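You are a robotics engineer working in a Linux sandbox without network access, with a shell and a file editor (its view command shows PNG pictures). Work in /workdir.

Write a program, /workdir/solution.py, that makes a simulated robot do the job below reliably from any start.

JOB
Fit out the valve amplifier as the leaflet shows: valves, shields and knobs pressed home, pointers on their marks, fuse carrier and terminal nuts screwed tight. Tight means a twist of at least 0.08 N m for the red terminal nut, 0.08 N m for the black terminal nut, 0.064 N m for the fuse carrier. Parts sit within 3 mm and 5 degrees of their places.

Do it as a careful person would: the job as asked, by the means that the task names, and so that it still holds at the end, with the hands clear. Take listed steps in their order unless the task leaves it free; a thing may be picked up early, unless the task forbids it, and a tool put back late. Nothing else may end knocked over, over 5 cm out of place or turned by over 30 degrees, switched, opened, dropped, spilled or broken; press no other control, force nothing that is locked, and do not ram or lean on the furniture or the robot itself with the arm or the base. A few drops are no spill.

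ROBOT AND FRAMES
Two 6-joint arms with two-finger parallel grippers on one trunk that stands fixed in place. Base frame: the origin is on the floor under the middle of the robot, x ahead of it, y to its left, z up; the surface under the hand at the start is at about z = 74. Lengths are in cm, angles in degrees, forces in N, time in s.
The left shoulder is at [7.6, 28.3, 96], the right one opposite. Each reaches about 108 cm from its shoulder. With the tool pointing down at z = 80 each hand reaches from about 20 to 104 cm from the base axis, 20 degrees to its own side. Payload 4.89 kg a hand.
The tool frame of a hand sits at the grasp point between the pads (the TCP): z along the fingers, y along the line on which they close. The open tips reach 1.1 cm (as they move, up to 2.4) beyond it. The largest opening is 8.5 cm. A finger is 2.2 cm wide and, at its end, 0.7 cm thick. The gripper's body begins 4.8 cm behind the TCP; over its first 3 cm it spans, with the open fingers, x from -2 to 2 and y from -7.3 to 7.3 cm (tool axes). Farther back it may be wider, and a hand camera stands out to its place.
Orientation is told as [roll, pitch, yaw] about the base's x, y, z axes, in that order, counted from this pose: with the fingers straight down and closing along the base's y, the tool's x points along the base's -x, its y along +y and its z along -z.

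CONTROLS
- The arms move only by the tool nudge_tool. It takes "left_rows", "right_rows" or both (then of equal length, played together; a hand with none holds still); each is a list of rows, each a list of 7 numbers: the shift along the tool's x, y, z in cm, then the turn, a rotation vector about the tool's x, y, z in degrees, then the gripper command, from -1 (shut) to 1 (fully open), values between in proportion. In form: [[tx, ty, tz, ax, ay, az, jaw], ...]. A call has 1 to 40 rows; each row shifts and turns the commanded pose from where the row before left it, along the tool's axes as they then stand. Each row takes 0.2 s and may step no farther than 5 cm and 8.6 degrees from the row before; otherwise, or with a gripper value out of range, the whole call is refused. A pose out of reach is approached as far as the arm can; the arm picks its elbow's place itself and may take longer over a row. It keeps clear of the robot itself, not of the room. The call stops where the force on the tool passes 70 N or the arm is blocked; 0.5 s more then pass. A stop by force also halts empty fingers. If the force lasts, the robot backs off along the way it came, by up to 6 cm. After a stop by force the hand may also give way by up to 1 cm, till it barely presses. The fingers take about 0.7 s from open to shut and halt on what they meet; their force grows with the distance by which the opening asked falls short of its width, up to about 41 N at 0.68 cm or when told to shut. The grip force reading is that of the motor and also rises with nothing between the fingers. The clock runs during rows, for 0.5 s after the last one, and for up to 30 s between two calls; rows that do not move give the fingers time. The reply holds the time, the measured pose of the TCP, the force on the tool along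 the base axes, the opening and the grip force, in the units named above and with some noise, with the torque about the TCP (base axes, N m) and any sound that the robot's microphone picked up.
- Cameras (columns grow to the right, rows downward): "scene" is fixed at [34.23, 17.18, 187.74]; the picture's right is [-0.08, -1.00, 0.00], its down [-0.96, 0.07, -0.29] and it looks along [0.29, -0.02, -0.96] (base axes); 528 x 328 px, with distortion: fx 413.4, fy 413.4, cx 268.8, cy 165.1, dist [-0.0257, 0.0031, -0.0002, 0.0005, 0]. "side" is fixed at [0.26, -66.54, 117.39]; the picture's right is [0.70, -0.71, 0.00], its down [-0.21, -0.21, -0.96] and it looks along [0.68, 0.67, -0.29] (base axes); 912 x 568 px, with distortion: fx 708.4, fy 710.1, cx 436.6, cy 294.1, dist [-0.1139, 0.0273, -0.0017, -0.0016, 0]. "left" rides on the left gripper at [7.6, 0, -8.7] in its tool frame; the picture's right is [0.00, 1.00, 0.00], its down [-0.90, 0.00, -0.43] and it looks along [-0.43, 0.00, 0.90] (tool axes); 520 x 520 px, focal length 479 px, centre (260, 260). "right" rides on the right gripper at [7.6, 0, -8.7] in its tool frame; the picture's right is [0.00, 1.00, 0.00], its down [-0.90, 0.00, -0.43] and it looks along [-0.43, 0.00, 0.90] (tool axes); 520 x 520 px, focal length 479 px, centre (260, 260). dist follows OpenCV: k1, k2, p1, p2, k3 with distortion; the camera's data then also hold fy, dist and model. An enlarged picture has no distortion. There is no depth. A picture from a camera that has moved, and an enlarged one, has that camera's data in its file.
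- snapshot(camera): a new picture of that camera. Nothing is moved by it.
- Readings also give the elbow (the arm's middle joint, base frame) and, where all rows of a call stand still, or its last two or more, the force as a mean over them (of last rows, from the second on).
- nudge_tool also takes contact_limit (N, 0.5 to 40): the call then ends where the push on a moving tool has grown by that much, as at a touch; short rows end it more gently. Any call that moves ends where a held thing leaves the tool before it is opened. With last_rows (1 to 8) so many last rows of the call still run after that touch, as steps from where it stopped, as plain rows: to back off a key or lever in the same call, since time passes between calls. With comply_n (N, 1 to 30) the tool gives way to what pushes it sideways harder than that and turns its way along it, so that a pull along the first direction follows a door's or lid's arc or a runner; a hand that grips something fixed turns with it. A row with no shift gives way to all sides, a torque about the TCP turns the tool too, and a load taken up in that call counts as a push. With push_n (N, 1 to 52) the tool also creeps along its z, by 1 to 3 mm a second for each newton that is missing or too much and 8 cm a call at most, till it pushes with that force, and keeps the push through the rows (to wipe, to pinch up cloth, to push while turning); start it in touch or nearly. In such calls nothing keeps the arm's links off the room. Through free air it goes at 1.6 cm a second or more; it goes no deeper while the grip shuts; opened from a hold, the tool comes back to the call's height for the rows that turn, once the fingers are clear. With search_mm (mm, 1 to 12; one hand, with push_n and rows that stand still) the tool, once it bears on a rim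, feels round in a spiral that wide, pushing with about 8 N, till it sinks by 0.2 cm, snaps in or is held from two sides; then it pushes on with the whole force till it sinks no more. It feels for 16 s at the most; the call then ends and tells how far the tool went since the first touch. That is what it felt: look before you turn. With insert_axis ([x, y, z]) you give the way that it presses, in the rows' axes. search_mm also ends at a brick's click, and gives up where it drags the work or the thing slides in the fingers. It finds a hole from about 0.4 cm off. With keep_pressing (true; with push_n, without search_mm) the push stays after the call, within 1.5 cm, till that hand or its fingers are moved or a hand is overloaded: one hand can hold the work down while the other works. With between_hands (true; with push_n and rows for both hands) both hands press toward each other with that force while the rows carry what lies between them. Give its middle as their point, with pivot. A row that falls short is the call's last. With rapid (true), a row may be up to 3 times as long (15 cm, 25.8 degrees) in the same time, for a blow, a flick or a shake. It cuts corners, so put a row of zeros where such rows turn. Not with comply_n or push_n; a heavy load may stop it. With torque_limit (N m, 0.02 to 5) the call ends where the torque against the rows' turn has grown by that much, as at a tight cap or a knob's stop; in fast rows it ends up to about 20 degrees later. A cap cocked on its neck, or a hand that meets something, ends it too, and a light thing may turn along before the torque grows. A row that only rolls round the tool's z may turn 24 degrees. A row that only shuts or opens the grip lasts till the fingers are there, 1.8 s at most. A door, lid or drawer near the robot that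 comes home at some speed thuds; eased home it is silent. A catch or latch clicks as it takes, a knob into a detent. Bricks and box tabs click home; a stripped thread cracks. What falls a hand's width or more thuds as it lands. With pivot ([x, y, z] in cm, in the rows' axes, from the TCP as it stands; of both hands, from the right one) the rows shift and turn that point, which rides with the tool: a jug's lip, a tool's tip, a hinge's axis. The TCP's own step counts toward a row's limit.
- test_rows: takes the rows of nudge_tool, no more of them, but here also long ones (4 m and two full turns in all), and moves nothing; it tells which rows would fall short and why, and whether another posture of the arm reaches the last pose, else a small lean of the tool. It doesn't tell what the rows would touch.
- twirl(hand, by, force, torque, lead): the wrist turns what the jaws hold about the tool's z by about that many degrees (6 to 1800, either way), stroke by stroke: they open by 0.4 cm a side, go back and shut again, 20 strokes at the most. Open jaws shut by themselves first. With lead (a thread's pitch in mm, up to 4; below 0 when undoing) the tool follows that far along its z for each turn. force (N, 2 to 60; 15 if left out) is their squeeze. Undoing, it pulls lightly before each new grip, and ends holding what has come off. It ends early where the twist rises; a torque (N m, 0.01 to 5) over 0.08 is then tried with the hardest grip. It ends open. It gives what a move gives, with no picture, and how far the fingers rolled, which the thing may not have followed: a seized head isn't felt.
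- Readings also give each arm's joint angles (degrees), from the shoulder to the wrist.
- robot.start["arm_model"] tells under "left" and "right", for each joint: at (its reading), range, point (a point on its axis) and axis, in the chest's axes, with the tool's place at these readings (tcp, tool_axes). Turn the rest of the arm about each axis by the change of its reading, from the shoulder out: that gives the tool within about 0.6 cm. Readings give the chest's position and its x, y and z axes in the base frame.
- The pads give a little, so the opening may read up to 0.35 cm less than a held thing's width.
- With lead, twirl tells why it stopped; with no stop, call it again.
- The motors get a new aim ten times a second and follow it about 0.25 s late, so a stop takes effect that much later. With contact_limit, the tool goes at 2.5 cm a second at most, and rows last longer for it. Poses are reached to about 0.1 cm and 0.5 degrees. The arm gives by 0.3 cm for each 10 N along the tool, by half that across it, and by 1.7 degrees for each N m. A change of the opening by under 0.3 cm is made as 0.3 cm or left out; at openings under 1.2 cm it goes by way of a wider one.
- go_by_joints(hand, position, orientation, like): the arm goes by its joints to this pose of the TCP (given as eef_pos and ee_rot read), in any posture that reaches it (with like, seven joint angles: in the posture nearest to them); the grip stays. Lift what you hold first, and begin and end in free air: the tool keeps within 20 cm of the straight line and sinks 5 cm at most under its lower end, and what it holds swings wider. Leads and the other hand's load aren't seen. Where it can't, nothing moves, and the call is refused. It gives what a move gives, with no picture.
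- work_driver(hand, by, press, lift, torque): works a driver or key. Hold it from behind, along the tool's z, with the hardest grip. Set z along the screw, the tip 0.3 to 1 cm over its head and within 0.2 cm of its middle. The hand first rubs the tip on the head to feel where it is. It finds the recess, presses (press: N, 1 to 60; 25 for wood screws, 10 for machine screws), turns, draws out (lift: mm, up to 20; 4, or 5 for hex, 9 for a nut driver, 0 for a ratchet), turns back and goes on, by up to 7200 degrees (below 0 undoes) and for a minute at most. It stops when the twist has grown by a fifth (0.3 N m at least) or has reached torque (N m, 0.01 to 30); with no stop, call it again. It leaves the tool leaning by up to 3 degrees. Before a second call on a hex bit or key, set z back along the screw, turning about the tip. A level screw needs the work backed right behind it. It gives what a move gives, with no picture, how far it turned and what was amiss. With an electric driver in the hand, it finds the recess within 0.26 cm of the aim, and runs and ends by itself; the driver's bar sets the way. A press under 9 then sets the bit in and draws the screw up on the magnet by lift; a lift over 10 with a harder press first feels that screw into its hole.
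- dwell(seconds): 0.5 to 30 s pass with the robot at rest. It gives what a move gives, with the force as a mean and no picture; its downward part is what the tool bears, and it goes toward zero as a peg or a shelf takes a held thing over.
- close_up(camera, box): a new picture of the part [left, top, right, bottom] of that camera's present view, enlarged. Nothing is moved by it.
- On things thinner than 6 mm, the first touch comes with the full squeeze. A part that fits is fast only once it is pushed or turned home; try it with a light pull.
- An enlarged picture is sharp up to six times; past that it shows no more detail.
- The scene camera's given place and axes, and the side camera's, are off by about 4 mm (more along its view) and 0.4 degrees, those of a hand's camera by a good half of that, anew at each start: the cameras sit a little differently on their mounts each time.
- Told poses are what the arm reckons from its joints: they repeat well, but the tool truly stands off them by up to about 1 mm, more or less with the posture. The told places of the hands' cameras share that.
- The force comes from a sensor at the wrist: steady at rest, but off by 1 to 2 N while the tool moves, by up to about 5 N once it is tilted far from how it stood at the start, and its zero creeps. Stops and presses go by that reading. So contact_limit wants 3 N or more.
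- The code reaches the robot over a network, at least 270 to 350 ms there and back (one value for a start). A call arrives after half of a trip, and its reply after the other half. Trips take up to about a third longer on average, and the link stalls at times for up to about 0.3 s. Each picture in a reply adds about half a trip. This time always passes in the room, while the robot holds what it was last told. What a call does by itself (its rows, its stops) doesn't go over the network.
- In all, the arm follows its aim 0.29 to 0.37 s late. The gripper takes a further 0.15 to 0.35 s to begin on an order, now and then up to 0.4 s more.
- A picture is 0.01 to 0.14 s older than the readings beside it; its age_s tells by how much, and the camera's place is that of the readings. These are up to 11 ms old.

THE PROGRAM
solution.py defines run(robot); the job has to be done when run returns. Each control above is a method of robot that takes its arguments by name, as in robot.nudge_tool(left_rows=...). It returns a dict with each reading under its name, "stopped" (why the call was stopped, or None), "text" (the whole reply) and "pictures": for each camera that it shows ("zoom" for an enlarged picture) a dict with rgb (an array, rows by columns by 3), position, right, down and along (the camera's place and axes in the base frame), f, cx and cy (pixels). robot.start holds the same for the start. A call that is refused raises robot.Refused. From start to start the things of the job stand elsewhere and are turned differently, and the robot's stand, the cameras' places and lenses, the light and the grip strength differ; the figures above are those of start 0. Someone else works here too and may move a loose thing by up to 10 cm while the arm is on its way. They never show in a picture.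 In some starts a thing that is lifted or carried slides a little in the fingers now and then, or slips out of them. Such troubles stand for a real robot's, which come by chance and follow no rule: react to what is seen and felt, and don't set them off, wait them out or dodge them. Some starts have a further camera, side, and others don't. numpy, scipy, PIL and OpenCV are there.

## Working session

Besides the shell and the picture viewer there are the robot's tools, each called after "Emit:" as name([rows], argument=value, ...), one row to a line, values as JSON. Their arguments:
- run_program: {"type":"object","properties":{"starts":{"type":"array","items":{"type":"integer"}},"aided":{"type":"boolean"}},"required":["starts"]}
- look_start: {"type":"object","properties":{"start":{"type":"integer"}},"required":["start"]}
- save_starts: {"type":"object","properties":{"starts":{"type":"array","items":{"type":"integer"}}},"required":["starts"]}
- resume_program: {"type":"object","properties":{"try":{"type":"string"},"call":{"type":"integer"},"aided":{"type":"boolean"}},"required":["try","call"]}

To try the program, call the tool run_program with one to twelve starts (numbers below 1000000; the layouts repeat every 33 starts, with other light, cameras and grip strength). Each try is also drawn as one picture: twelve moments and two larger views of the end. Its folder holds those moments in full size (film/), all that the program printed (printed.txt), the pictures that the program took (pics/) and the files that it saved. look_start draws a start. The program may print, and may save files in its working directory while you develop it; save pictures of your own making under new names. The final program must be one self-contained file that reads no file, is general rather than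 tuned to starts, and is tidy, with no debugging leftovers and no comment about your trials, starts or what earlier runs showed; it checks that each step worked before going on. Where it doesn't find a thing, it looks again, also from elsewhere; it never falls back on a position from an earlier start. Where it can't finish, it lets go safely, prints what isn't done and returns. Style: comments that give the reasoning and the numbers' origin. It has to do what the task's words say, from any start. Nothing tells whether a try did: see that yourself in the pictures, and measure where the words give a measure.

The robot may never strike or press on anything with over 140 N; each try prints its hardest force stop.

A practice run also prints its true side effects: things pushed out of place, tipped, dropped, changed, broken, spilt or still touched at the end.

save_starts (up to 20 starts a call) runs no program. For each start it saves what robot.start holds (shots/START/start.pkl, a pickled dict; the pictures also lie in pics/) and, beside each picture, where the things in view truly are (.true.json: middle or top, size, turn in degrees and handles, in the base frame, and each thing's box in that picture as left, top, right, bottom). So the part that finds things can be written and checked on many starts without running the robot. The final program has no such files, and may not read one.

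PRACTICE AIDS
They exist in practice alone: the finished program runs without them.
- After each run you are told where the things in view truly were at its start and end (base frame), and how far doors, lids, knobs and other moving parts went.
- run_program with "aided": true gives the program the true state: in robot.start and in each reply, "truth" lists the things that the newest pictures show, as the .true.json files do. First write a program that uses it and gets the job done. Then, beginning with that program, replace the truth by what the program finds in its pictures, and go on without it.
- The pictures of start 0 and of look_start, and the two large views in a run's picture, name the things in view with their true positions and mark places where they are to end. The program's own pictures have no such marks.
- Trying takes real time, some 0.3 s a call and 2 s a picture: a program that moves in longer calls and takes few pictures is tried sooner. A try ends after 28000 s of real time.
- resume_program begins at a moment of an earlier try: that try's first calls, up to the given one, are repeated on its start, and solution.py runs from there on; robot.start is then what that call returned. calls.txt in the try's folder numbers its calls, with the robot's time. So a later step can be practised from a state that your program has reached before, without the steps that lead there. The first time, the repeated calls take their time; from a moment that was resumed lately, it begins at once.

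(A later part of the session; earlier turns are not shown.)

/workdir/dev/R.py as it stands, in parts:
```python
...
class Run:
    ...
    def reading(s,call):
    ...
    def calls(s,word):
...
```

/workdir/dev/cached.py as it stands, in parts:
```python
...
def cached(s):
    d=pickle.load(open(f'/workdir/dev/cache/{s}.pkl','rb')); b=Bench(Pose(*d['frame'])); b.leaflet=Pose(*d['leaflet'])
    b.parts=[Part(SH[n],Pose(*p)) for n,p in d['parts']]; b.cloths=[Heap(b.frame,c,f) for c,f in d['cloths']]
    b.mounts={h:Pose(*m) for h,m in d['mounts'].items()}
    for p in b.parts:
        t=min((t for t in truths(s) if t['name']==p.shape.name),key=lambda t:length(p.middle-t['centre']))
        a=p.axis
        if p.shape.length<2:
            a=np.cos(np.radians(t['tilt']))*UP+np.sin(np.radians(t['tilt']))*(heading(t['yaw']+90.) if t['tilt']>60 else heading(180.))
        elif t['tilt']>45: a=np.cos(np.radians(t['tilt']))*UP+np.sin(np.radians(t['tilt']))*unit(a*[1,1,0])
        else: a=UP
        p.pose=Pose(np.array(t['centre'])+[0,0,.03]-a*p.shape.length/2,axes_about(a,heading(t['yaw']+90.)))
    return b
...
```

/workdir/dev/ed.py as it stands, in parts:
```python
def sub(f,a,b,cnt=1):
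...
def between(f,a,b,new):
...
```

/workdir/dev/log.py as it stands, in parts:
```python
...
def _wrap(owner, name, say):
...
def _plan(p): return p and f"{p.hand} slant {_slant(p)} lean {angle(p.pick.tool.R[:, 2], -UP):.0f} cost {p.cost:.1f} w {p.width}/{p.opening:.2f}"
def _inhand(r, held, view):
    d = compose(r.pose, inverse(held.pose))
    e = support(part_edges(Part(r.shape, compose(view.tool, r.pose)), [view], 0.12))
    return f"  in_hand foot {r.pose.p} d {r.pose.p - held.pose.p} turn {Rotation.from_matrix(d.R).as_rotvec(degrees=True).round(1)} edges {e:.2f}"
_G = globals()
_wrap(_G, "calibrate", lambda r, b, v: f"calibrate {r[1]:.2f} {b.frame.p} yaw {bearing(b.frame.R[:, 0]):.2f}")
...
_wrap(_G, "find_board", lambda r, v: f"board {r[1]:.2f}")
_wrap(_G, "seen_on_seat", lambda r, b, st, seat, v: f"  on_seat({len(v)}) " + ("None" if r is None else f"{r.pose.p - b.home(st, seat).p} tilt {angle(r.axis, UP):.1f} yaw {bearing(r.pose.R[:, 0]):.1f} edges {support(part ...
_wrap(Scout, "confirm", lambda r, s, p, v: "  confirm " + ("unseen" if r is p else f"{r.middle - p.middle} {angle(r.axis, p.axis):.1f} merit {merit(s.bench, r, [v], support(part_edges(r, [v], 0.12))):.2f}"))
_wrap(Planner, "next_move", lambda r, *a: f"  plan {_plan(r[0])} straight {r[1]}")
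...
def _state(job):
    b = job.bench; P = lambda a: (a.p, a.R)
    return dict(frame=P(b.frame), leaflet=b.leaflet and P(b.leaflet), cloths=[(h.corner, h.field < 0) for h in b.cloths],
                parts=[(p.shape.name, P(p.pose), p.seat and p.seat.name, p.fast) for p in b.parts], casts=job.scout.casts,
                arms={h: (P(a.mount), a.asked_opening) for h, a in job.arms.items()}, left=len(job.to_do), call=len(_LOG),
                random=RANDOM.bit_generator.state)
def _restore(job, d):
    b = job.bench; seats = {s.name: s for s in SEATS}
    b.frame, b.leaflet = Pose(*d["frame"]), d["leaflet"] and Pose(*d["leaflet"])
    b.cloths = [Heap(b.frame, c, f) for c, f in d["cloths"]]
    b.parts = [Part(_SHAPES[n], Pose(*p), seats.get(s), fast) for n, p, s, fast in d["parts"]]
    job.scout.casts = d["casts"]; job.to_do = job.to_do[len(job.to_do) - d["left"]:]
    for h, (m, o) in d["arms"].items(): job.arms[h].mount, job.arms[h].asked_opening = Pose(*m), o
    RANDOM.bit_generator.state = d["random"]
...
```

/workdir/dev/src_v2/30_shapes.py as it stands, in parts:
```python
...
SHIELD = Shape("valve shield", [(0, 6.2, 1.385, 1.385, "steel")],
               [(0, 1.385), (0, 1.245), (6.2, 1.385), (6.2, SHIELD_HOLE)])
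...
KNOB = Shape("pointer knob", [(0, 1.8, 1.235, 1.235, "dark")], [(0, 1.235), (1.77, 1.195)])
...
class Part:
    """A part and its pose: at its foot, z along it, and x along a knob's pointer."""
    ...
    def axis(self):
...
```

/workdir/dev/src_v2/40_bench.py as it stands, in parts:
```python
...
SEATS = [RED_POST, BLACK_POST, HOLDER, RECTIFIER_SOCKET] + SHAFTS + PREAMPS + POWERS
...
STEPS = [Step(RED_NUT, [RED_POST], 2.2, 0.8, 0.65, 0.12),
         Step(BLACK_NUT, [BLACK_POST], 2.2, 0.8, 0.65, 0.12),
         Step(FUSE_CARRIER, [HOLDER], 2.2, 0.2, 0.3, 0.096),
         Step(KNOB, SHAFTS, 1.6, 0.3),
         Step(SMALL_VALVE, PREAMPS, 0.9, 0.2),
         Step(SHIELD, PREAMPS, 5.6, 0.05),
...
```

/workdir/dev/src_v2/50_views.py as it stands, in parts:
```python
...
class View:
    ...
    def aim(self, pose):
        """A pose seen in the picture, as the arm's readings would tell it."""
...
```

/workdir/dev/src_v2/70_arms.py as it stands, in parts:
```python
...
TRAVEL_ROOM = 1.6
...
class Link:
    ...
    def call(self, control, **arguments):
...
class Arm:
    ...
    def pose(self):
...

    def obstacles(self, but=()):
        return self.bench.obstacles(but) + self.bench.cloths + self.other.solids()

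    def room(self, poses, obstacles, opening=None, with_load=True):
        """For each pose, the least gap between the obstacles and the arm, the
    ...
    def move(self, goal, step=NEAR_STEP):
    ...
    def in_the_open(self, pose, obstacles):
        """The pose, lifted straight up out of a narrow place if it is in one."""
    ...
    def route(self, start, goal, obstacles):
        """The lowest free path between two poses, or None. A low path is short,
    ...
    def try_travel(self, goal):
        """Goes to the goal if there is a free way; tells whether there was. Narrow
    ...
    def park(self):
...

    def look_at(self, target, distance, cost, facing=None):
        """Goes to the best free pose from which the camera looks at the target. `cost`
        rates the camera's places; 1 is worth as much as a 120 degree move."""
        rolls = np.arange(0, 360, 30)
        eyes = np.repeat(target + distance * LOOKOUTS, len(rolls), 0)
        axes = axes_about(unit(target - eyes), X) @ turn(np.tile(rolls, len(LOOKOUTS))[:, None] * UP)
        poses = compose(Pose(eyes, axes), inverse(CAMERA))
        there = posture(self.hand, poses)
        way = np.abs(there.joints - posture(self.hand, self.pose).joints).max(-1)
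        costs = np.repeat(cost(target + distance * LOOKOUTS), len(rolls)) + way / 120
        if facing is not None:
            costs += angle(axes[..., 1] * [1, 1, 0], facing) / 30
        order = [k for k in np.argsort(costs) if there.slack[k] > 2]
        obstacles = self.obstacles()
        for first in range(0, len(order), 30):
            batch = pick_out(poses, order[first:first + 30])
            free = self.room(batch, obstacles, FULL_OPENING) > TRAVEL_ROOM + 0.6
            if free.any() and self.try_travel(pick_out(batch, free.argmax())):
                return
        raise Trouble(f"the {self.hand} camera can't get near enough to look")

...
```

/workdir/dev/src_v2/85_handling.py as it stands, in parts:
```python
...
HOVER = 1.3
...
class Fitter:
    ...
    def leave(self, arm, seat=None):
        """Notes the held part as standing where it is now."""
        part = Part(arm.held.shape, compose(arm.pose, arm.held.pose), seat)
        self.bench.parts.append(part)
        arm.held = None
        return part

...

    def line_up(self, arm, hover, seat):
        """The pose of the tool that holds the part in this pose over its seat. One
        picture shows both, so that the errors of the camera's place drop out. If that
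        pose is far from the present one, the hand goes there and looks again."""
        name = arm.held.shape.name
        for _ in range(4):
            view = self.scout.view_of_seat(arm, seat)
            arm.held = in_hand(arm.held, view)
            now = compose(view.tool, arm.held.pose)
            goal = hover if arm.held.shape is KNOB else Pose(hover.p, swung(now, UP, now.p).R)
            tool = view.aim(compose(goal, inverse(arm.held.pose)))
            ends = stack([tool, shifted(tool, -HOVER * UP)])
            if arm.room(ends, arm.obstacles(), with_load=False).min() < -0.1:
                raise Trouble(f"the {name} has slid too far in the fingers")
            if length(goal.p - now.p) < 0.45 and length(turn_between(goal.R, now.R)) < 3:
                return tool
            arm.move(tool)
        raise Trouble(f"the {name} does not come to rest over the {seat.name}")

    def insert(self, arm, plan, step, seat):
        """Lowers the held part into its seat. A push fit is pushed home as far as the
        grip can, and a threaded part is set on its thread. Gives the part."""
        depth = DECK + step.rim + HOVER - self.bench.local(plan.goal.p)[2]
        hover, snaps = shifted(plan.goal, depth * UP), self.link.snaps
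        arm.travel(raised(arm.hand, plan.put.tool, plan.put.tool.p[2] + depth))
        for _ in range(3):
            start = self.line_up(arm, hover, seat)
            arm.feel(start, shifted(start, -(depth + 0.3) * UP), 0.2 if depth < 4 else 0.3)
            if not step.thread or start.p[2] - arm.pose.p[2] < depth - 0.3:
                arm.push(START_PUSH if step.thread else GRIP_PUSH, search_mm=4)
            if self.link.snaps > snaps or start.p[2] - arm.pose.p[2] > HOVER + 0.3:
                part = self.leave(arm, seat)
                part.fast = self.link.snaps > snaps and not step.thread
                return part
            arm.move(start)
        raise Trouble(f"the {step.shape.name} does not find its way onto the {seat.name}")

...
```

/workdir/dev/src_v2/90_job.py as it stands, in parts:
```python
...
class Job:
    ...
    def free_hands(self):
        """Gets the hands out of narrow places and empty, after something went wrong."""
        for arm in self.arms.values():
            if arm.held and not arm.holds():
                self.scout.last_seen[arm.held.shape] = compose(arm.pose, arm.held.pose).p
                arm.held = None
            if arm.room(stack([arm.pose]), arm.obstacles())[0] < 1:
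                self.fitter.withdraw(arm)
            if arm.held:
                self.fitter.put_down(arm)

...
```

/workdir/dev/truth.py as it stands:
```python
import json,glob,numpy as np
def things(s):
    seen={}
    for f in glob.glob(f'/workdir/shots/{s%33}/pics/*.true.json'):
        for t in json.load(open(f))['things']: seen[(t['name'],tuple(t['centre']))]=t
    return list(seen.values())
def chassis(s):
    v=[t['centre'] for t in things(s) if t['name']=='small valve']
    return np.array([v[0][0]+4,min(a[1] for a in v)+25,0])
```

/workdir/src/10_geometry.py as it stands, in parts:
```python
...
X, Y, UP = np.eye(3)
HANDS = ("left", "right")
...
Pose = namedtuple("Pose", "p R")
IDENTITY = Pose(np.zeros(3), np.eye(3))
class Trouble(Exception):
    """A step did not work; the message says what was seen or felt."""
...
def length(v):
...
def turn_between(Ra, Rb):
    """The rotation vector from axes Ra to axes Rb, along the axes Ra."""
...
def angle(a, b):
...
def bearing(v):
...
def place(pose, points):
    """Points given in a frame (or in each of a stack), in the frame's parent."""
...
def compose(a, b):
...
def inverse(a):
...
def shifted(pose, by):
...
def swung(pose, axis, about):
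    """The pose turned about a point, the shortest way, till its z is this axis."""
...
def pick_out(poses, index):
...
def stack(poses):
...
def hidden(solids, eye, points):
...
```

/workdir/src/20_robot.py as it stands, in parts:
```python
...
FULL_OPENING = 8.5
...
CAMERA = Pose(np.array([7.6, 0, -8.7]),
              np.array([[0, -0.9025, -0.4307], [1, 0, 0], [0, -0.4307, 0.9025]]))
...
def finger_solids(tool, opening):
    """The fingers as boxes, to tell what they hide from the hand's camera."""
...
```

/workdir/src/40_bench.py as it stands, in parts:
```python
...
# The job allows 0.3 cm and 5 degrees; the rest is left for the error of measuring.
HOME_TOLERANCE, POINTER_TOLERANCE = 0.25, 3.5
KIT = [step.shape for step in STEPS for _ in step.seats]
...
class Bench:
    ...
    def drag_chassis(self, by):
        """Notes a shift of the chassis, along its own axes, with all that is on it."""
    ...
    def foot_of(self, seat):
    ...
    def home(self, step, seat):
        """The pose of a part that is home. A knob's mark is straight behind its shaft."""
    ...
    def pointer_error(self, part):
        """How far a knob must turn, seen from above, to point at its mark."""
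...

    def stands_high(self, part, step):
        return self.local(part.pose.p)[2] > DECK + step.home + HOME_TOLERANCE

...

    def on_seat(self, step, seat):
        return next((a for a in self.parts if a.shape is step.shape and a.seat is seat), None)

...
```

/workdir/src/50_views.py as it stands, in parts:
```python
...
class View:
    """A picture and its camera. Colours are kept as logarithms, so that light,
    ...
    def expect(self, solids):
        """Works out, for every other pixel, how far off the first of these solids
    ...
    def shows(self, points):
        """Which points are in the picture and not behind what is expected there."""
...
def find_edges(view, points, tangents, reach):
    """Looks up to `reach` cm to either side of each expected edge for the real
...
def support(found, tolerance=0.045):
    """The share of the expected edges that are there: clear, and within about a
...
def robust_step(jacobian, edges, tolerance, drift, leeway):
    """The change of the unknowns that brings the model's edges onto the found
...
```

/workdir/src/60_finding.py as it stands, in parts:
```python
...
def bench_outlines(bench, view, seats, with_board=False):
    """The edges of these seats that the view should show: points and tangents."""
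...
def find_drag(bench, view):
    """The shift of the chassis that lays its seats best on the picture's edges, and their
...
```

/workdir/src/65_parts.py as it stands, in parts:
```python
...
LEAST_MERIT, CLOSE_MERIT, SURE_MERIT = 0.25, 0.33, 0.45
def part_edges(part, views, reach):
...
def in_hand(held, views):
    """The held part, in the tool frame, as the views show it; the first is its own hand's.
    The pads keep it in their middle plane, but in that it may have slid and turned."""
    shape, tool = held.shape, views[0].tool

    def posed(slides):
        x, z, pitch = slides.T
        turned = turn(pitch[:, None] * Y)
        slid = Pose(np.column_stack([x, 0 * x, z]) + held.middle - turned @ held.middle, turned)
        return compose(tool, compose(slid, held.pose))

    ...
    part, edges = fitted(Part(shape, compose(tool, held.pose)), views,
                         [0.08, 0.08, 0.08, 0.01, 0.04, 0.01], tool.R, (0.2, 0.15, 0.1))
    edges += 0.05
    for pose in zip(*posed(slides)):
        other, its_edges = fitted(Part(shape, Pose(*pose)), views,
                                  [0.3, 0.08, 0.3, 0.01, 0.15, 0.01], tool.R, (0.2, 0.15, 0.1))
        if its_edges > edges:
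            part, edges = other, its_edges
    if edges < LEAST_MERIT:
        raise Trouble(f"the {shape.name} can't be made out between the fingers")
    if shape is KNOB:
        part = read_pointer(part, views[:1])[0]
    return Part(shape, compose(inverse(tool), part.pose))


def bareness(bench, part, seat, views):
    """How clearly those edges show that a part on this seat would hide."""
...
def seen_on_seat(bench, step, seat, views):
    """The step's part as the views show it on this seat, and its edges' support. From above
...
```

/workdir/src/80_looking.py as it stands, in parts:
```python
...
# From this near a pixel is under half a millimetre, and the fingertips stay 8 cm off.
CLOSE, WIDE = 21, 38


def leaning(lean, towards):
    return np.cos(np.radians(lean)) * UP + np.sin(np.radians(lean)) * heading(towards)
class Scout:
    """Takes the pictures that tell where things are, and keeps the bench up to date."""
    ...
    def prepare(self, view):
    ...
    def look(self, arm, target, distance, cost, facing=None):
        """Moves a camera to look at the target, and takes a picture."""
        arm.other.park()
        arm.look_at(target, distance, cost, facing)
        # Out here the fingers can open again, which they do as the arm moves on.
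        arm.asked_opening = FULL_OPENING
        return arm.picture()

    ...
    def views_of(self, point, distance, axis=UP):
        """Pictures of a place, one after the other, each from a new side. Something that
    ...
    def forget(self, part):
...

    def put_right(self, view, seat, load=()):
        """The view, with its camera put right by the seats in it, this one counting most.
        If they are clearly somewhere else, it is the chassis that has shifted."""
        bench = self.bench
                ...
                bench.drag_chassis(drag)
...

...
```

```bash
cd /workdir && cat dev/R.py dev/ed.py dev/tilt.py dev/moved2.py dev/felt.py; ls runs | tail -30
```

```text
"""helpers to rebuild what the program knew in a logged run"""
from D import *
SH={s.name:s for s in (POWER_VALVE,RECTIFIER,SMALL_VALVE,SHIELD,KNOB,RED_NUT,BLACK_NUT,FUSE_CARRIER)}
class Run:
    def __init__(s,name):
        s.dir=glob.glob('/workdir/runs/'+name)[0]; s.log=pickle.load(open(s.dir+'/log.pkl','rb')); s.states=pickle.load(open(s.dir+'/states.pkl','rb'))
        files=sorted((f for f in glob.glob(s.dir+'/pics/*.png') if '/000_' not in f),key=lambda f:int(os.path.basename(f).split('_')[0]))
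        s.pics={}; k=0
        for i,(c,a,r,*_) in enumerate(s.log):
            for n,p in r['pictures'].items(): s.pics[i+1]=(files[k],n,p); k+=1
        s.notes=open(s.dir+'/notes.txt').read().splitlines()
    def state(s,call): return max((d for d in s.states if d['call']<=call),key=lambda d:d['call'],default=s.states[0])
    def bench(s,call):
        d=s.state(call); b=Bench(Pose(*d['frame'])); seats={a.name:a for a in SEATS}
        if 'dragged' in d: b.dragged=Pose(*d['dragged'])
        b.leaflet=d['leaflet'] and Pose(*d['leaflet']); b.cloths=[Heap(b.frame,c,f) for c,f in d['cloths']]
        b.parts=[Part(SH[n],Pose(*p),seats.get(a),fast) for n,p,a,fast in d['parts']]
        return b
    def reading(s,call):
        for i in range(call-1,-1,-1):
            if 'left_eef_pos' in s.log[i][2]: return s.log[i][2]
    def view(s,call):
        f,h,p=s.pics[call]; p=dict(p); p['rgb']=cv2.imread(f)[...,::-1]; rd=s.reading(call)
        v=View(p,h,Pose(*s.states[0]['arms'][h][0])); v.rgb=p['rgb']; v.call=call
        v.reading=Pose(np.array(rd[h+'_eef_pos']),tool_axes(*rd[h+'_ee_rot'])); v.opening=min(rd[h+'_grip_width'],8.5)
        v.blockers=finger_solids(v.tool,v.opening); return v
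    def calls(s,word):
        import re
        return [(int(re.match(r'\[(\d+)',l)[1]),l) for l in s.notes if word in l and l.startswith('[')]
def sub(f,a,b,cnt=1):
    s=open(f).read(); assert a in s,(f,a); open(f,'w').write(s.replace(a,b,cnt))
def between(f,a,b,new):
    s=open(f).read(); i=s.index(a); j=s.index(b,i) if b else len(s); open(f,'w').write(s[:i]+new+s[j:])
from R import *
import re
# multi-view free fit of seated large valves from the views around on_seat notes
for name in sys.argv[1:]:
    r=Run(name)
    heads=r.calls('== ')
    for k,(c0,l) in enumerate(heads):
        m=re.search(r'== \d+ (.*) -> (.*)',l); shape=SH[m[1]]
        if not shape.large or shape is SHIELD: continue
        seat={a.name:a for a in SEATS}[m[2]]; step=[s for s in STEPS if s.shape is shape][0]
        c1=heads[k+1][0] if k+1<len(heads) else len(r.log)
        b=r.bench(c1); b.parts=[p for p in b.parts if p.seat is not seat]
        sc=Scout(None,b,None); sc.casts=r.states[0]['casts']
        home=b.home(step,seat)
        last=[c for c,l in r.calls('on_seat') if c0<c<=c1]
        if not last: continue
        cs=[c for c in r.pics if c>=last[-1] ]+[c for c in last[-3:-1] if last[-1]-c<6]
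        vs=[]
        for c in cs:
            v=r.view(c)
            if v.source in HANDS and length(v.camera.p-home.p)<32 and v.frames(v.project(np.array([home.p+2*UP,home.p+8*UP]))[0]).all():
                bb=r.bench(c); bb.parts=[p for p in bb.parts if p.seat is not seat]; sc.bench=bb
                vs.append(sc.put_right(v,seat))
        vs=vs[:5]
        if not vs: print(name,seat.name,'no views'); continue
        best=max((fitted(Part(shape,swung(home,unit(UP+np.array([a,bb,0])),home.p+UP)),vs,[0.3,0.3,0.2,.1,.1,.01]) for a in (-.05,0,.05) for bb in (-.05,0,.05)),key=lambda a:a[1])
        p,e=best; e0=support(part_edges(Part(shape,home),vs,0.12))
        sl=[re.search(r'slant (\S+)',l)[1] for c,l in r.calls(' plan ') if c0<=c<=c1 and 'straight True' in l and 'None' not in l]
        pr=any(c0<c<=c1 for c,l in r.calls("'push_n': 49"))
        print(name[-2:],seat.name[:14].ljust(14),'slant',sl[-1:],'press' if pr else '     ',len(vs),'views foot',p.pose.p-home.p,'tilt',np.degrees(p.axis[:2]).round(1),f'edges {e:.2f} at home {e0:.2f}')
from R import *
import re
_fd=find_drag
def fd(b,v):
    t=time.time(); r=_fd(b,v); print(f'  call {v.call} drag',r[0].p[:2],'%.1f'%bearing(r[0].R[:,0]),'edges %.2f'%r[1],'%.1fs'%(time.time()-t)); return r
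Scout.put_right.__globals__['find_drag']=fd
for name in sys.argv[1:]:
    r=Run(name); heads=r.calls('== '); dragged=IDENTITY; print(name)
    for c,l in sorted(r.calls('on_seat(')+r.calls('in_hand')):
        if name.endswith('34') and c>1000: continue
        m=re.search(r'== \d+ (.*) -> (.*)',[l for c0,l in heads if c0<c][-1]); seat={a.name:a for a in SEATS}[m[2]]
        b=r.bench(c-1); b.drag_chassis(dragged); v=r.view(c); sc=Scout(None,b,None); sc.casts=r.states[0]['casts']
        step=[s for s in STEPS if s.shape is SH[m[1]]][0]
        home=b.home(step,seat)
        if 'in_hand' in l: home=shifted(home,(step.rim-step.home+HOVER)*UP)
        sc.put_right(v,seat,Part(step.shape,home).solids())
        if b.dragged is not dragged and length(b.dragged.p-dragged.p)>0: print('   -> now',b.dragged.p[:2],'%.1f'%bearing(b.dragged.R[:,0]))
        dragged=b.dragged
from R import *
import re
rows={}
for d in sorted(glob.glob('/workdir/runs/'+sys.argv[1])):
    name=os.path.basename(d)
    if name=='015_start34': continue
    r=Run(name); heads=r.calls('== ')
    for i,(c,a,rep,*_) in enumerate(r.log):
        if 'search_mm' not in a: continue
        h='left' if 'left_rows' in a else 'right'
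        l=[l for c0,l in heads if c0<=i][-1]; m=re.search(r'== \d+ (.*) -> (.*)',l)
        P=lambda k:Pose(np.array(r.reading(k)[h+'_eef_pos']),tool_axes(*r.reading(k)[h+'_ee_rot']))
        # commanded start of the feel: replay rows
        before,touch,end=P(i-1),P(i),P(i+1)
        ih=[l for c0,l in r.calls('in_hand') if c0<=i][-2:]
        dd=np.array(re.search(r' d \[(.*?)\]',ih[-1])[1].split(),float)
        if len(ih)==2 and i-int(re.match(r'\[(\d+)',ih[0])[1])<5: dd+=np.array(re.search(r' d \[(.*?)\]',ih[0])[1].split(),float)
        lean=angle(touch.R[:,2],-UP); u=unit(touch.R[:,2]*[1,1,0]) if lean>5 else unit(touch.R[:,0]*[1,1,0]); w=np.cross(UP,u)
        dl=end.p-touch.p; rot=turn_between(touch.R,end.R)
        rows.setdefault(m[1],[]).append(f"{name[-2:]} L{lean:2.0f} in{before.p[2]-touch.p[2]-1.3:+.2f} dz{dl[2]:+.2f} u{dot(dl,u):+.2f} w{dot(dl,w):+.2f} d{length(dd):.2f} {'S' if 'snap' in str(rep.get('heard')) else '-'}")
for k in sys.argv[2:] or rows:
    k=[a for a in rows if a.startswith(k)][0]
    print(k); v=sorted(rows[k],key=lambda s:int(s[4:6]))
    for j in range(0,len(v),3): print('  ',' | '.join(v[j:j+3]))
010_start23
011_start24
011_start25
011_start26
011_start27
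011_start28
011_start29
011_start30
011_start31
011_start32
012_start0
012_start12
012_start2
012_start23
013_start2
014_start3
014_start9
015_start34
015_start36
015_start37
015_start38
015_start39
015_start42
015_start43
015_start48
015_start49
015_start51
015_start52
015_start64
016_start18
```

```bash
cd /workdir && cat > /tmp/e1.py <<'EOF'
import sys; sys.path.insert(0,'/workdir/dev')
from ed import *
A='/workdir/src/70_arms.py'
sub(A,'''    def obstacles(self, but=()):
        return self.bench.obstacles(but) + self.bench.cloths + self.other.solids()
''','''    def load(self):
        """What the hand holds, where it is now."""
        return self.held and Part(self.held.shape, compose(self.pose, self.held.pose))

    def obstacles(self, but=()):
        return self.bench.obstacles(but) + self.bench.cloths + self.other.solids()
''')
sub(A,'''    def look_at(self, target, distance, cost, facing=None):
        """Goes to the best free pose from which the camera looks at the target. `cost`
        rates the camera's places; 1 is worth as much as a 120 degree move."""
''','''    def look_at(self, target, distance, cost, facing=None):
        """Goes to the best free pose from which the camera looks at the target; tells whether
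        there is one. `cost` rates the camera's places; 1 is worth as much as a 120 degree move."""
''')
between(A,"        order = [k for k in np.argsort(costs) if there.slack[k] > 2]",None,'''        order = [k for k in np.argsort(costs) if there.slack[k] > 2 and np.isfinite(costs[k])]
        obstacles = self.obstacles()
        for first in range(0, len(order), 30):
            batch = pick_out(poses, order[first:first + 30])
            free = self.room(batch, obstacles, FULL_OPENING) > TRAVEL_ROOM + 0.6
            if free.any() and self.try_travel(pick_out(batch, free.argmax())):
                return True
        return False

    def picture(self, enlarged=False):
        if enlarged:
            picture = self.link.call("close_up", camera=self.hand, box=[130, 130, 390, 390])["pictures"]["zoom"]
        else:
            picture = self.link.call("snapshot", camera=self.hand)["pictures"][self.hand]
        view = View(picture, self.hand, self.mount)
        view.reading = self.pose
        view.blockers = finger_solids(view.tool, self.opening) + self.other.solids()
        return view
''')
L='/workdir/src/80_looking.py'
sub(L,'''        arm.look_at(target, distance, cost, facing)
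''','''        if not arm.look_at(target, distance, cost, facing):
            raise Trouble(f"the {arm.hand} camera can't get near enough to look")
''')
sub(L,'''CLOSE, WIDE = 21, 38
''','''CLOSE, WIDE = 21, 38
# From here one hand looks at the other's work, with its fingers 20 cm clear of it.
ACROSS = 33
''')
between(L,"    def put_right(self, view, seat, load=()):",None,'''    def put_right(self, view, seat):
        """The view, with its camera put right by the seats in it, this one counting most.
        If they are off by more than a camera can be, it is the chassis that has shifted."""
        bench = self.bench
        loads = [solid for arm in self.arms.values() if arm.held for solid in arm.load().solids()]
        view.expect(bench.obstacles(but=SEATS) + loads)
        outline = bench_outlines(bench, view, SEATS)
        if len(outline[0]) > 50 and support([find_edges(view, *outline, 0.25)], 0.1) < 0.45:
            drag, edges = find_drag(bench, view)
            spot = np.array([[seat.x, seat.y, 0]])
            if edges > 0.45 and length(place(drag, spot) - spot) > 0.35:
                bench.drag_chassis(drag)
                view.expect(bench.obstacles(but=SEATS) + loads)
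        near = [a for a in SEATS if np.hypot(a.x - seat.x, a.y - seat.y) < 9]
        drift = np.zeros(3)
        for reach in (0.25, 0.15, 0.1):
            outlines = [bench_outlines(bench, view, seats) for seats in (near, [seat])]
            found = [find_edges(view, *outline, reach) for outline in outlines if len(outline[0]) > 5]
            if found:
                step = robust_step(-np.vstack([a.normals for a in found]), found, reach / 2, drift, [0.07] * 3)
                view.camera, view.tool = shifted(view.camera, step), shifted(view.tool, step)
                drift += step
        return self.prepare(view)

    def view_of_seat(self, arm, seat):
        return self.put_right(arm.picture(), seat)

    def side_views(self, arm, seat):
        """What this arm holds over the seat, as the other hand sees it across the first one's
        line of sight, which tells how far along that line it is. Empty if it can't look."""
        load = arm.load()
        marks = np.vstack([np.linspace(load.pose.p, load.top, 4), self.bench.foot_of(seat) + seat.shape.length * UP])
        sight = compose(arm.pose, CAMERA).p - load.middle
        solids = self.bench.obstacles(but=[seat, *(a for a in self.bench.parts if a.seat is seat)]) + arm.solids()

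        def cost(eyes):
            unseen = np.mean([hidden(solids, mark, eyes) for mark in marks], 0)
            apart = angle(eyes - marks[0], sight)
            return np.where((unseen < 0.7) & (np.abs(apart - 90) < 50), 5 * unseen + np.abs(apart - 90) / 25, np.inf)

        if not arm.other.look_at(marks.mean(0), ACROSS, cost):
            return []
        view = self.put_right(arm.other.picture(enlarged=True), seat)
        arm.other.park()
        return [view]

    def inspect(self, part, step, arm=None):
        """Measures a part that should be on its seat, first from where this arm is. What
        is missing or looks wrong is looked at from other sides too. If the part is not
        there, it is forgotten. Tells whether it is there."""
        bench, seat, views = self.bench, part.seat, []
        others = self.views_of(part.middle, CLOSE)
        for _ in range(3):
            view = self.put_right(arm.picture() if arm and not views else next(others), seat)
            view.expect(bench.obstacles(but=[part]))
            views.append(view)
            seen, edges = seen_on_seat(bench, step, seat, views)
            there = edges > max(bareness(bench, seen, seat, views), LEAST_MERIT)
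            if there and edges > SURE_MERIT and bench.looks_right(replace(seen, fast=part.fast), step):
                break
        if there:
            part.pose = seen.pose
        else:
            self.forget(part)
        return there
''')
EOF
python /tmp/e1.py; cat dev/D.py
```

```text
from S import *
import pickle, time, os
from truth import things, chassis
from mont import mont
def survey(run):
    """views of a logged run, with the told tool pose and opening"""
    log=pickle.load(open(run+'/log.pkl','rb')); files=sorted(f for f in glob.glob(run+'/pics/*.png') if '/000_' not in f)
    out=[]; rd=None; k=0; note=None
    for c,a,r,*_ in log:
        if c=='note': note=a; continue
        if 'left_eef_pos' in r and c not in('snapshot','close_up'): rd=r
        for name,p in r['pictures'].items():
            p=dict(p); p['rgb']=cv2.imread(files[k])[...,::-1]; h=a['camera']
            if h in HANDS:
                tool=Pose(np.array(rd[h+'_eef_pos']),tool_axes(*rd[h+'_ee_rot'])); o=min(rd[h+'_grip_width'],8.5)
                v=View(p,h); v.blockers=finger_solids(v.tool,o); v.opening=o; v.reply=r; v.before=rd
            else: v=View(p,h)
            v.note=note; v.rgb=p['rgb']; v.file=files[k]; out.append(v); k+=1
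    return out
def startno(run): return int(run.split('start')[-1])
def start_scene(s):
    st=pickle.load(open(f'/workdir/shots/{s%33}/start.pkl','rb')); return View(st['pictures']['scene'],'scene')
def draw(view,items,scale=2,gamma=1.3,crop=None):
    im=cv2.resize((255*(view.rgb[...,::-1]/255.)**(1/gamma)).astype(np.uint8),None,fx=scale,fy=scale,interpolation=cv2.INTER_CUBIC)
    for pts,col in items:
        for u,v in (view.project(pts.reshape(-1,3))[0]+0.5)*scale-0.5:
            if abs(u)<1e4 and abs(v)<1e4: cv2.circle(im,(int(u*16),int(v*16)),12,col,-1,cv2.LINE_AA,4)
    if crop is not None:
        c,w=crop; (u,v),d=view.project(c); h=w/2*view.f/d*scale
        M=np.array([[200/h,0,200-(u+.5)*scale*200/h],[0,200/h,200-(v+.5)*scale*200/h]]); im=cv2.warpAffine(im,M,(400,400),flags=cv2.INTER_AREA)
    return im
```

```bash
cd /workdir/dev && cat > bare.py <<'EOF'
from R import *
import re
TODO=[(st,se) for st in STEPS for se in st.seats]
res={}
for name in sys.argv[1:]:
    r=Run(name); heads=r.calls('== ')
    for c,l in r.calls('on_seat('):
        k=len([1 for c0,_ in heads if c0<c])-1; step,seat=TODO[k]
        v=r.view(c); b=r.bench(c-1); sc=Scout(None,b,{}); sc.casts=r.states[0]['casts']
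        b.parts=[p for p in b.parts if p.seat is not seat or p.shape is not step.shape]
        me=Part(step.shape,b.home(step,seat),seat); b.parts.append(me)
        v=sc.put_right(v,seat); v.expect(b.obstacles(but=[me]))
        p,e=seen_on_seat(b,step,seat,[v]); res.setdefault((step.shape.name,1),[]).append((e,bareness(b,p,seat,[v]),name[-2:],c))
        v.expect(b.obstacles())
        for st,se in TODO[k+1:]:
            h=b.home(st,se).p
            if st.shape is SHIELD and not b.on_seat(STEPS[4],se): continue
            if length(v.camera.p-h)<26 and v.shows(np.array([h+se.shape.length*UP,h+st.shape.length*UP])).all():
                p,e=seen_on_seat(b,st,se,[v]); res.setdefault((st.shape.name,0),[]).append((e,bareness(b,p,se,[v]),name[-2:],c))
for (n,t),v in sorted(res.items()):
    a=np.array([x[:2] for x in v]); d=a[:,0]-a[:,1]
    print(n.ljust(18),'there' if t else 'empty',len(v),'edges',np.percentile(a[:,0],[0,10,50,90,100]).round(2),'bare',np.percentile(a[:,1],[0,10,50,90,100]).round(2),'wrong',[(round(x[0],2),round(x[1],2),*x[2:]) for x in v if (x[0]>max(x[1],.25))!=t][:5])
EOF
time python bare.py 015_start36 015_start37 015_start38 015_start39 015_start42 015_start43 015_start64 015_start52
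```

```text
black terminal nut empty 7 edges [0.18 0.19 0.28 0.31 0.32] bare [0.58 0.65 0.76 0.8  0.81] wrong []
black terminal nut there 15 edges [0.21 0.26 0.77 0.82 0.83] bare [0.24 0.28 0.41 0.76 0.81] wrong [(0.24, 0.81, '37', 77), (0.3, 0.79, '37', 80), (0.35, 0.72, '37', 82), (0.21, 0.45, '37', 122), (0.39, 0.66, '37', 125)]
fuse carrier       there 16 edges [0.67 0.72 0.82 0.84 0.86] bare [0.16 0.2  0.38 0.44 0.5 ] wrong []
pointer knob       empty 25 edges [0.03 0.06 0.15 0.2  0.24] bare [0.32 0.39 0.51 0.7  0.77] wrong []
pointer knob       there 35 edges [0.   0.66 0.73 0.8  0.86] bare [0.06 0.09 0.14 0.23 0.29] wrong [(0.0, 0.13, '43', 144)]
power valve        empty 40 edges [0.17 0.24 0.35 0.48 0.51] bare [0.7  0.78 0.85 0.89 0.91] wrong []
power valve        there 37 edges [0.54 0.65 0.69 0.73 0.75] bare [0.   0.   0.21 0.32 0.41] wrong []
rectifier valve    empty 4 edges [0.27 0.27 0.4  0.59 0.61] bare [0.72 0.72 0.77 0.85 0.88] wrong []
rectifier valve    there 11 edges [0.54 0.57 0.63 0.69 0.7 ] bare [0.   0.   0.17 0.25 0.37] wrong []
red terminal nut   there 8 edges [0.79 0.79 0.84 0.85 0.85] bare [0.22 0.22 0.26 0.33 0.35] wrong []
small valve        empty 28 edges [0.21 0.23 0.28 0.36 0.43] bare [0.71 0.75 0.84 0.88 0.88] wrong []
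small valve        there 16 edges [0.61 0.66 0.71 0.75 0.76] bare [0.2  0.21 0.27 0.32 0.33] wrong []
valve shield       there 25 edges [0.56 0.63 0.7  0.77 0.84] bare [0.11 0.12 0.18 0.29 0.31] wrong []
real	0m57.001s
user	0m56.423s
sys	0m0.298s
```

```bash
cd /workdir && cat > /tmp/e2.py <<'EOF'
import sys; sys.path.insert(0,'/workdir/dev')
from ed import *
P='/workdir/src/65_parts.py'
sub(P,'''    """The held part, in the tool frame, as the views show it; the first is its own hand's.
    The pads keep it in their middle plane, but in that it may have slid and turned."""''',
'''    """The held part, in the tool frame, as the views show it, and its edges' support. The first view
    is its own hand's. The pads keep it in their middle plane, but in that it may have slid and turned."""''')
sub(P,'''    if edges < LEAST_MERIT:
        raise Trouble(f"the {shape.name} can't be made out between the fingers")
''','')
sub(P,'''    return Part(shape, compose(inverse(tool), part.pose))
''','''    return Part(shape, compose(inverse(tool), part.pose)), edges
''')
B='/workdir/src/40_bench.py'
between(B,"    def stands_high(self, part, step):","    def on_seat(self",'''    def misfit(self, part, step):
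        """What looks wrong about a part on its seat, or None. Till it is fast, it may well stand high."""
        if abs(self.pointer_error(part)) > POINTER_TOLERANCE:
            return "points beside its mark"
        if angle(part.axis, UP) > LEAN_TOLERANCE:
            return "leans"
        if part.fast and part.pose.p[2] > self.home(step, part.seat).p[2] + HOME_TOLERANCE:
            return "stands too high"
        return None

    def flaw(self, part, step):
        """What is still wrong with a part on its seat, or None."""
        if part.fast:
            return self.misfit(part, step)
        return "is not tight" if step.thread else "has not snapped in"

''')
sub(B,"HOME_TOLERANCE, POINTER_TOLERANCE = 0.25, 3.5","HOME_TOLERANCE, POINTER_TOLERANCE, LEAN_TOLERANCE = 0.25, 3.5, 3.0")
L='/workdir/src/80_looking.py'
sub(L,"bench.looks_right(replace(seen, fast=part.fast), step)","not bench.misfit(replace(part, pose=seen.pose), step)")
H='/workdir/src/85_handling.py'
sub(H,'''        part = Part(arm.held.shape, compose(arm.pose, arm.held.pose), seat)
''','''        part = replace(arm.load(), seat=seat)
''')
between(H,"    def line_up(self","    def insert(self",'''    def line_up(self, arm, step, seat, in_doubt):
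        """The pose of the tool that holds the part just over its seat. One picture shows both,
        so that the errors of the camera's place drop out. If the part seems to have slid, the other
        hand looks too. If that pose is far from the present one, the hand goes there and looks again."""
        name = step.shape.name
        for _ in range(4):
            views = [self.scout.view_of_seat(arm, seat)]
            seen, edges = in_hand(arm.held, views)
            slid = max(length(seen.pose.p - arm.held.pose.p), length(seen.top - arm.held.top))
            if in_doubt or slid > 0.2 or edges < CLOSE_MERIT:
                seen, edges = in_hand(arm.held, views + self.scout.side_views(arm, seat))
            if edges < LEAST_MERIT:
                raise Trouble(f"the {name} can't be made out between the fingers")
            arm.held, in_doubt = seen, False
            now = compose(views[0].tool, seen.pose)
            goal = shifted(self.bench.home(step, seat), (step.rim - step.home + HOVER) * UP)
            if step.shape is not KNOB:
                goal = Pose(goal.p, swung(now, UP, now.p).R)
            tool = views[0].aim(compose(goal, inverse(seen.pose)))
            ends = stack([tool, shifted(tool, -HOVER * UP)])
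            if arm.room(ends, arm.obstacles(), with_load=False).min() < -0.1:
                raise Trouble(f"the {name} has slid too far in the fingers")
            if length(goal.p - now.p) < 0.45 and length(turn_between(goal.R, now.R)) < 3:
                return tool
            arm.move(tool)
        raise Trouble(f"the {name} does not come to rest over the {seat.name}")

''')
J='/workdir/src/90_job.py'
sub(J,"self.scout.last_seen[arm.held.shape] = compose(arm.pose, arm.held.pose).p","self.scout.last_seen[arm.held.shape] = arm.load().pose.p")
G='/workdir/dev/log.py'
between(G,"def _inhand(","_G = globals()",'''def _inhand(r, held, views):
    r, e = r; d = compose(r.pose, inverse(held.pose))
    each = [round(support(part_edges(Part(r.shape, compose(views[0].tool, r.pose)), [v], 0.12)), 2) for v in views]
    return f"  in_hand({len(views)}) foot {r.pose.p} d {r.pose.p - held.pose.p} turn {Rotation.from_matrix(d.R).as_rotvec(degrees=True).round(1)} edges {each}"
''')
between(G,'_wrap(_G, "seen_on_seat"','_wrap(Scout, "confirm"','''_wrap(_G, "seen_on_seat", lambda r, b, st, seat, v: f"  on_seat({len(v)}) {r[0].pose.p - b.home(st, seat).p} tilt {np.degrees(r[0].axis[:2]).round(1)} yaw {bearing(r[0].pose.R[:, 0]):.1f} edges {r[1]:.2f} bare {bareness(b, r[0], seat, v):.2f}")
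_wrap(Scout, "side_views", lambda r, s, a, seat: "  side " + (f"{angle(r[0].camera.p - a.load().middle, compose(a.pose, CAMERA).p - a.load().middle):.0f} apart" if r else "NONE"))
_wrap(Bench, "drag_chassis", lambda r, b, by: f"DRAG {by.p} {bearing(by.R[:, 0]):.1f}")
''')
sub(G,"return dict(frame=P(b.frame), ","return dict(frame=P(b.frame), dragged=P(b.dragged), ")
sub(G,"    b.cloths = [Heap","    b.dragged = Pose(*d.get('dragged', IDENTITY))\n    b.cloths = [Heap")
EOF
python /tmp/e2.py; grep -n "stands_high" src/*; cd dev; cat S.py; cat > obs.py <<'EOF'
# is there an observer pose at the logged hover poses?
from R import *
import re
TODO=[(st,se) for st in STEPS for se in st.seats]
class L: pass
for name in sys.argv[1:]:
    r=Run(name); heads=r.calls('== '); out=[]; done=set()
    for c,l in r.calls('in_hand'):
        k=len([1 for c0,_ in heads if c0<c])-1; step,seat=TODO[k]
        if k in done: continue
        done.add(k)
        b=r.bench(c-1); link=L(); link.reading=r.reading(c); h=r.pics[c][1]
        arms={a:Arm(a,link,b) for a in HANDS}; arms['left'].other,arms['right'].other=arms['right'],arms['left']
        arm=arms[h]; hover=shifted(b.home(step,seat),(step.rim-step.home+HOVER)*UP)
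        arm.held=Part(step.shape,compose(inverse(arm.pose),hover))
        sc=Scout(link,b,arms); got=[]
        o=arm.other
        def tt(goal):
            obstacles=o.obstacles(); s,e=(o.in_the_open(p,obstacles) for p in (o.pose,goal))
            ok=o.route(s,e,obstacles) is not None
            if ok: got.append(goal)
            return ok
        o.try_travel=tt; o.picture=lambda enlarged:None; o.park=lambda:None; sc.put_right=lambda v,s:v
        t=time.time(); sc.side_views(arm,seat); t=time.time()-t
        if got:
            eye=compose(got[0],CAMERA).p; ld=arm.load()
            marks=np.vstack([np.linspace(ld.pose.p,ld.top,4),b.foot_of(seat)+seat.shape.length*UP])
            solids=b.obstacles(but=[seat,*(a for a in b.parts if a.seat is seat)])+arm.solids()
            out.append(f"{k}:{angle(eye-ld.middle,compose(arm.pose,CAMERA).p-ld.middle):.0f}/{hidden(solids,eye,marks).sum()}"+(f"({t:.0f}s)" if t>2 else ""))
        else: out.append(f"{k}:NONE({t:.0f}s)")
    print(name[-2:],' '.join(out))
EOF
python obs.py 015_start34 015_start36 015_start37 015_start38 015_start39 015_start42 015_start43 015_start64 015_start52
```

```text
"""from S import *  -> everything of the present sources."""
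import sys,glob
sys.path.insert(0,'/workdir/dev')
for _f in sorted(glob.glob('/workdir/src/*.py')):
    exec(compile(open(_f).read(),_f,'exec'),globals())
np.set_printoptions(precision=2,suppress=True,linewidth=200)
34 0:88/0 1:93/0 2:83/0 3:76/0 4:93/0 5:87/0 6:87/3 7:87/3 8:99/0 10:93/0 11:NONE(0s) 12:74/2 13:59/2
36 0:NONE(0s) 1:NONE(0s) 2:93/0 3:95/0 4:93/0 5:91/0 6:91/1 7:91/1 8:91/0 9:91/0 10:87/0 11:95/0 12:62/3 13:89/0 14:91/0
37 0:NONE(0s) 1:88/0 2:93/0 3:41/0 4:94/0 5:90/0 6:94/0 7:90/1 8:91/0 9:92/0 10:87/0 11:91/0 12:91/1 13:91/0 14:86/0
38 0:NONE(0s) 1:95/0 2:93/0 3:93/0 4:94/0 5:82/0 6:87/3 7:47/3 8:95/0 9:95/0 10:97/0 11:78/0 12:95/0 13:89/0 14:91/0
39 0:NONE(0s) 1:NONE(0s) 2:89/0 3:96/0 4:91/0 5:95/0 6:87/3 7:87/3 8:90/0 9:91/0 10:93/0 11:90/0 12:92/0 13:98/0 14:86/0
42 0:NONE(0s) 1:NONE(0s) 2:93/0 3:78/0 4:89/0 5:93/0 6:91/1 7:91/1 8:94/0 9:91/0 10:87/0 11:88/0 12:125/0 13:93/0 14:90/0
43 0:65/2 1:89/0 2:90/0 3:86/0 4:89/0 5:94/0 6:94/0 7:91/0 8:90/0 9:91/0 10:87/0 11:91/0 12:93/0 13:91/0 14:96/0
64 0:95/0 1:NONE(0s) 2:90/0 3:42/0 4:87/0 5:74/1 6:88/3 7:87/3 8:80/0 9:87/0 10:89/0 11:91/0 12:93/0 13:88/0 14:89/0
52 0:NONE(0s) 1:NONE(0s) 2:92/0 3:42/0 4:89/0 5:91/0 6:87/3 7:87/3 8:91/0 9:91/0 10:94/0 11:92/0 12:93/0 13:91/0 14:91/0
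```

```bash
cd /workdir/dev && for D in 42 52; do sed "s/^class L: pass/class L: pass\nScout.side_views.__globals__['ACROSS']=$D/" obs.py > /tmp/obs_$D.py; echo $D; PYTHONPATH=. python /tmp/obs_$D.py 015_start34 015_start36 015_start37 015_start38 015_start39 015_start42 015_start43 015_start64 015_start52; done
```

```text
42
52Traceback (most recent call last):
  File "/tmp/obs_42.py", line 2, in <module>
    from R import *
  File "/workdir/dev/R.py", line 2, in <module>
    from D import *
  File "/workdir/dev/D.py", line 1, in <module>
    from S import *
  File "/workdir/dev/S.py", line 5, in <module>
    exec(compile(open(_f).read(),_f,'exec'),globals())
    ~~~~^^^^^^^^^^^^^^^^^^^^^^^^^^^^^^^^^^^^^^^^^^^^^^
  File "/workdir/src/10_geometry.py", line 6, in <module>
    import cv2
ModuleNotFoundError: No module named 'cv2'
Traceback (most recent call last):
  File "/tmp/obs_52.py", line 2, in <module>
    from R import *
  File "/workdir/dev/R.py", line 2, in <module>
    from D import *
  File "/workdir/dev/D.py", line 1, in <module>
    from S import *
  File "/workdir/dev/S.py", line 5, in <module>
    exec(compile(open(_f).read(),_f,'exec'),globals())
    ~~~~^^^^^^^^^^^^^^^^^^^^^^^^^^^^^^^^^^^^^^^^^^^^^^
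  File "/workdir/src/10_geometry.py", line 6, in <module>
    import cv2
ModuleNotFoundError: No module named 'cv2'
```

```bash
cd /workdir/dev && sed -i "s/^class L: pass/class L: pass\nif 'DIST' in os.environ: Scout.side_views.__globals__['ACROSS']=float(os.environ['DIST'])/" obs.py; for D in 42 52; do echo $D; DIST=$D python obs.py 015_start34 015_start36 015_start37 015_start38 015_start39 015_start42 015_start43 015_start64 015_start52; done
```

```text
42
34 0:88/0 1:89/0 2:84/0 3:76/0 4:93/0 5:87/0 6:87/3 7:87/3 8:99/0 10:93/0 11:69/0 12:89/1 13:75/1
36 0:NONE(0s) 1:NONE(0s) 2:93/0 3:95/0 4:83/0 5:91/0 6:87/3 7:87/3 8:91/0 9:91/0 10:87/0 11:95/0 12:61/3 13:89/0 14:91/0
37 0:NONE(0s) 1:88/0 2:93/0 3:41/0 4:94/0 5:87/0 6:94/0 7:68/2 8:91/0 9:92/0 10:87/0 11:91/0 12:89/0 13:91/0 14:86/0
38 0:NONE(0s) 1:95/0 2:93/0 3:93/0 4:94/0 5:43/0 6:87/3 7:68/3 8:97/0 9:88/0 10:97/0 11:75/0 12:91/0 13:89/0 14:91/0
39 0:NONE(0s) 1:NONE(0s) 2:89/0 3:85/0 4:88/0 5:95/0 6:87/3 7:87/3 8:90/0 9:91/0 10:93/0 11:81/0 12:89/0 13:98/0 14:87/0
42 0:NONE(0s) 1:NONE(0s) 2:93/0 3:43/0 4:94/0 5:93/0 6:87/3 7:68/2 8:93/0 9:91/0 10:87/0 11:95/0 12:99/0 13:86/0 14:90/0
43 0:NONE(0s) 1:89/0 2:93/0 3:86/0 4:89/0 5:94/0 6:93/0 7:80/0 8:90/0 9:91/0 10:87/0 11:91/0 12:90/0 13:91/0 14:91/0
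64 0:95/0 1:NONE(0s) 2:90/0 3:42/0 4:86/0 5:44/0 6:87/3 7:87/3 8:75/0 9:87/0 10:94/0 11:88/0 12:89/0 13:88/0 14:89/0
52 0:NONE(0s) 1:NONE(0s) 2:92/0 3:42/0 4:89/0 5:91/0 6:87/3 7:87/3 8:91/0 9:92/0 10:94/0 11:89/0 12:92/0 13:102/0 14:91/0
52
34 0:88/0 1:89/0 2:84/0 3:43/0 4:93/0 5:87/0 6:87/3 7:77/3 8:99/0 10:93/0 11:69/0 12:89/1 13:75/1
36 0:NONE(0s) 1:NONE(0s) 2:87/0 3:95/0 4:45/1 5:91/0 6:87/3 7:87/3 8:91/0 9:91/0 10:92/0 11:95/0 12:50/3 13:89/0 14:91/0
37 0:NONE(0s) 1:88/0 2:93/0 3:41/0 4:94/0 5:87/0 6:93/0 7:87/3 8:91/0 9:92/0 10:87/0 11:91/0 12:89/0 13:91/0 14:86/0
38 0:NONE(0s) 1:95/0 2:84/0 3:93/0 4:94/0 5:43/0 6:77/3 7:68/3 8:97/0 9:94/0 10:96/0 11:67/0 12:91/0 13:89/0 14:98/0
39 0:NONE(0s) 1:NONE(0s) 2:89/0 3:85/0 4:88/0 5:95/0 6:77/3 7:77/3 8:90/0 9:91/0 10:93/0 11:79/0 12:81/0 13:69/0 14:87/0
42 0:NONE(0s) 1:NONE(0s) 2:93/0 3:43/0 4:94/0 5:45/0 6:87/3 7:87/3 8:101/0 9:91/0 10:87/0 11:95/0 12:111/0 13:86/0 14:90/0
43 0:NONE(0s) 1:89/0 2:93/0 3:75/0 4:85/0 5:94/0 6:93/0 7:95/1 8:90/0 9:91/0 10:87/0 11:91/0 12:90/0 13:91/0 14:96/0
64 0:95/0 1:NONE(0s) 2:90/0 3:42/0 4:86/0 5:44/0 6:87/3 7:87/3 8:63/0 9:95/0 10:94/0 11:80/0 12:89/0 13:101/0 14:102/0
52 0:NONE(0s) 1:NONE(0s) 2:92/0 3:42/0 4:89/0 5:91/0 6:87/3 7:87/3 8:91/0 9:92/0 10:94/0 11:89/0 12:98/0 13:105/0 14:91/0
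```

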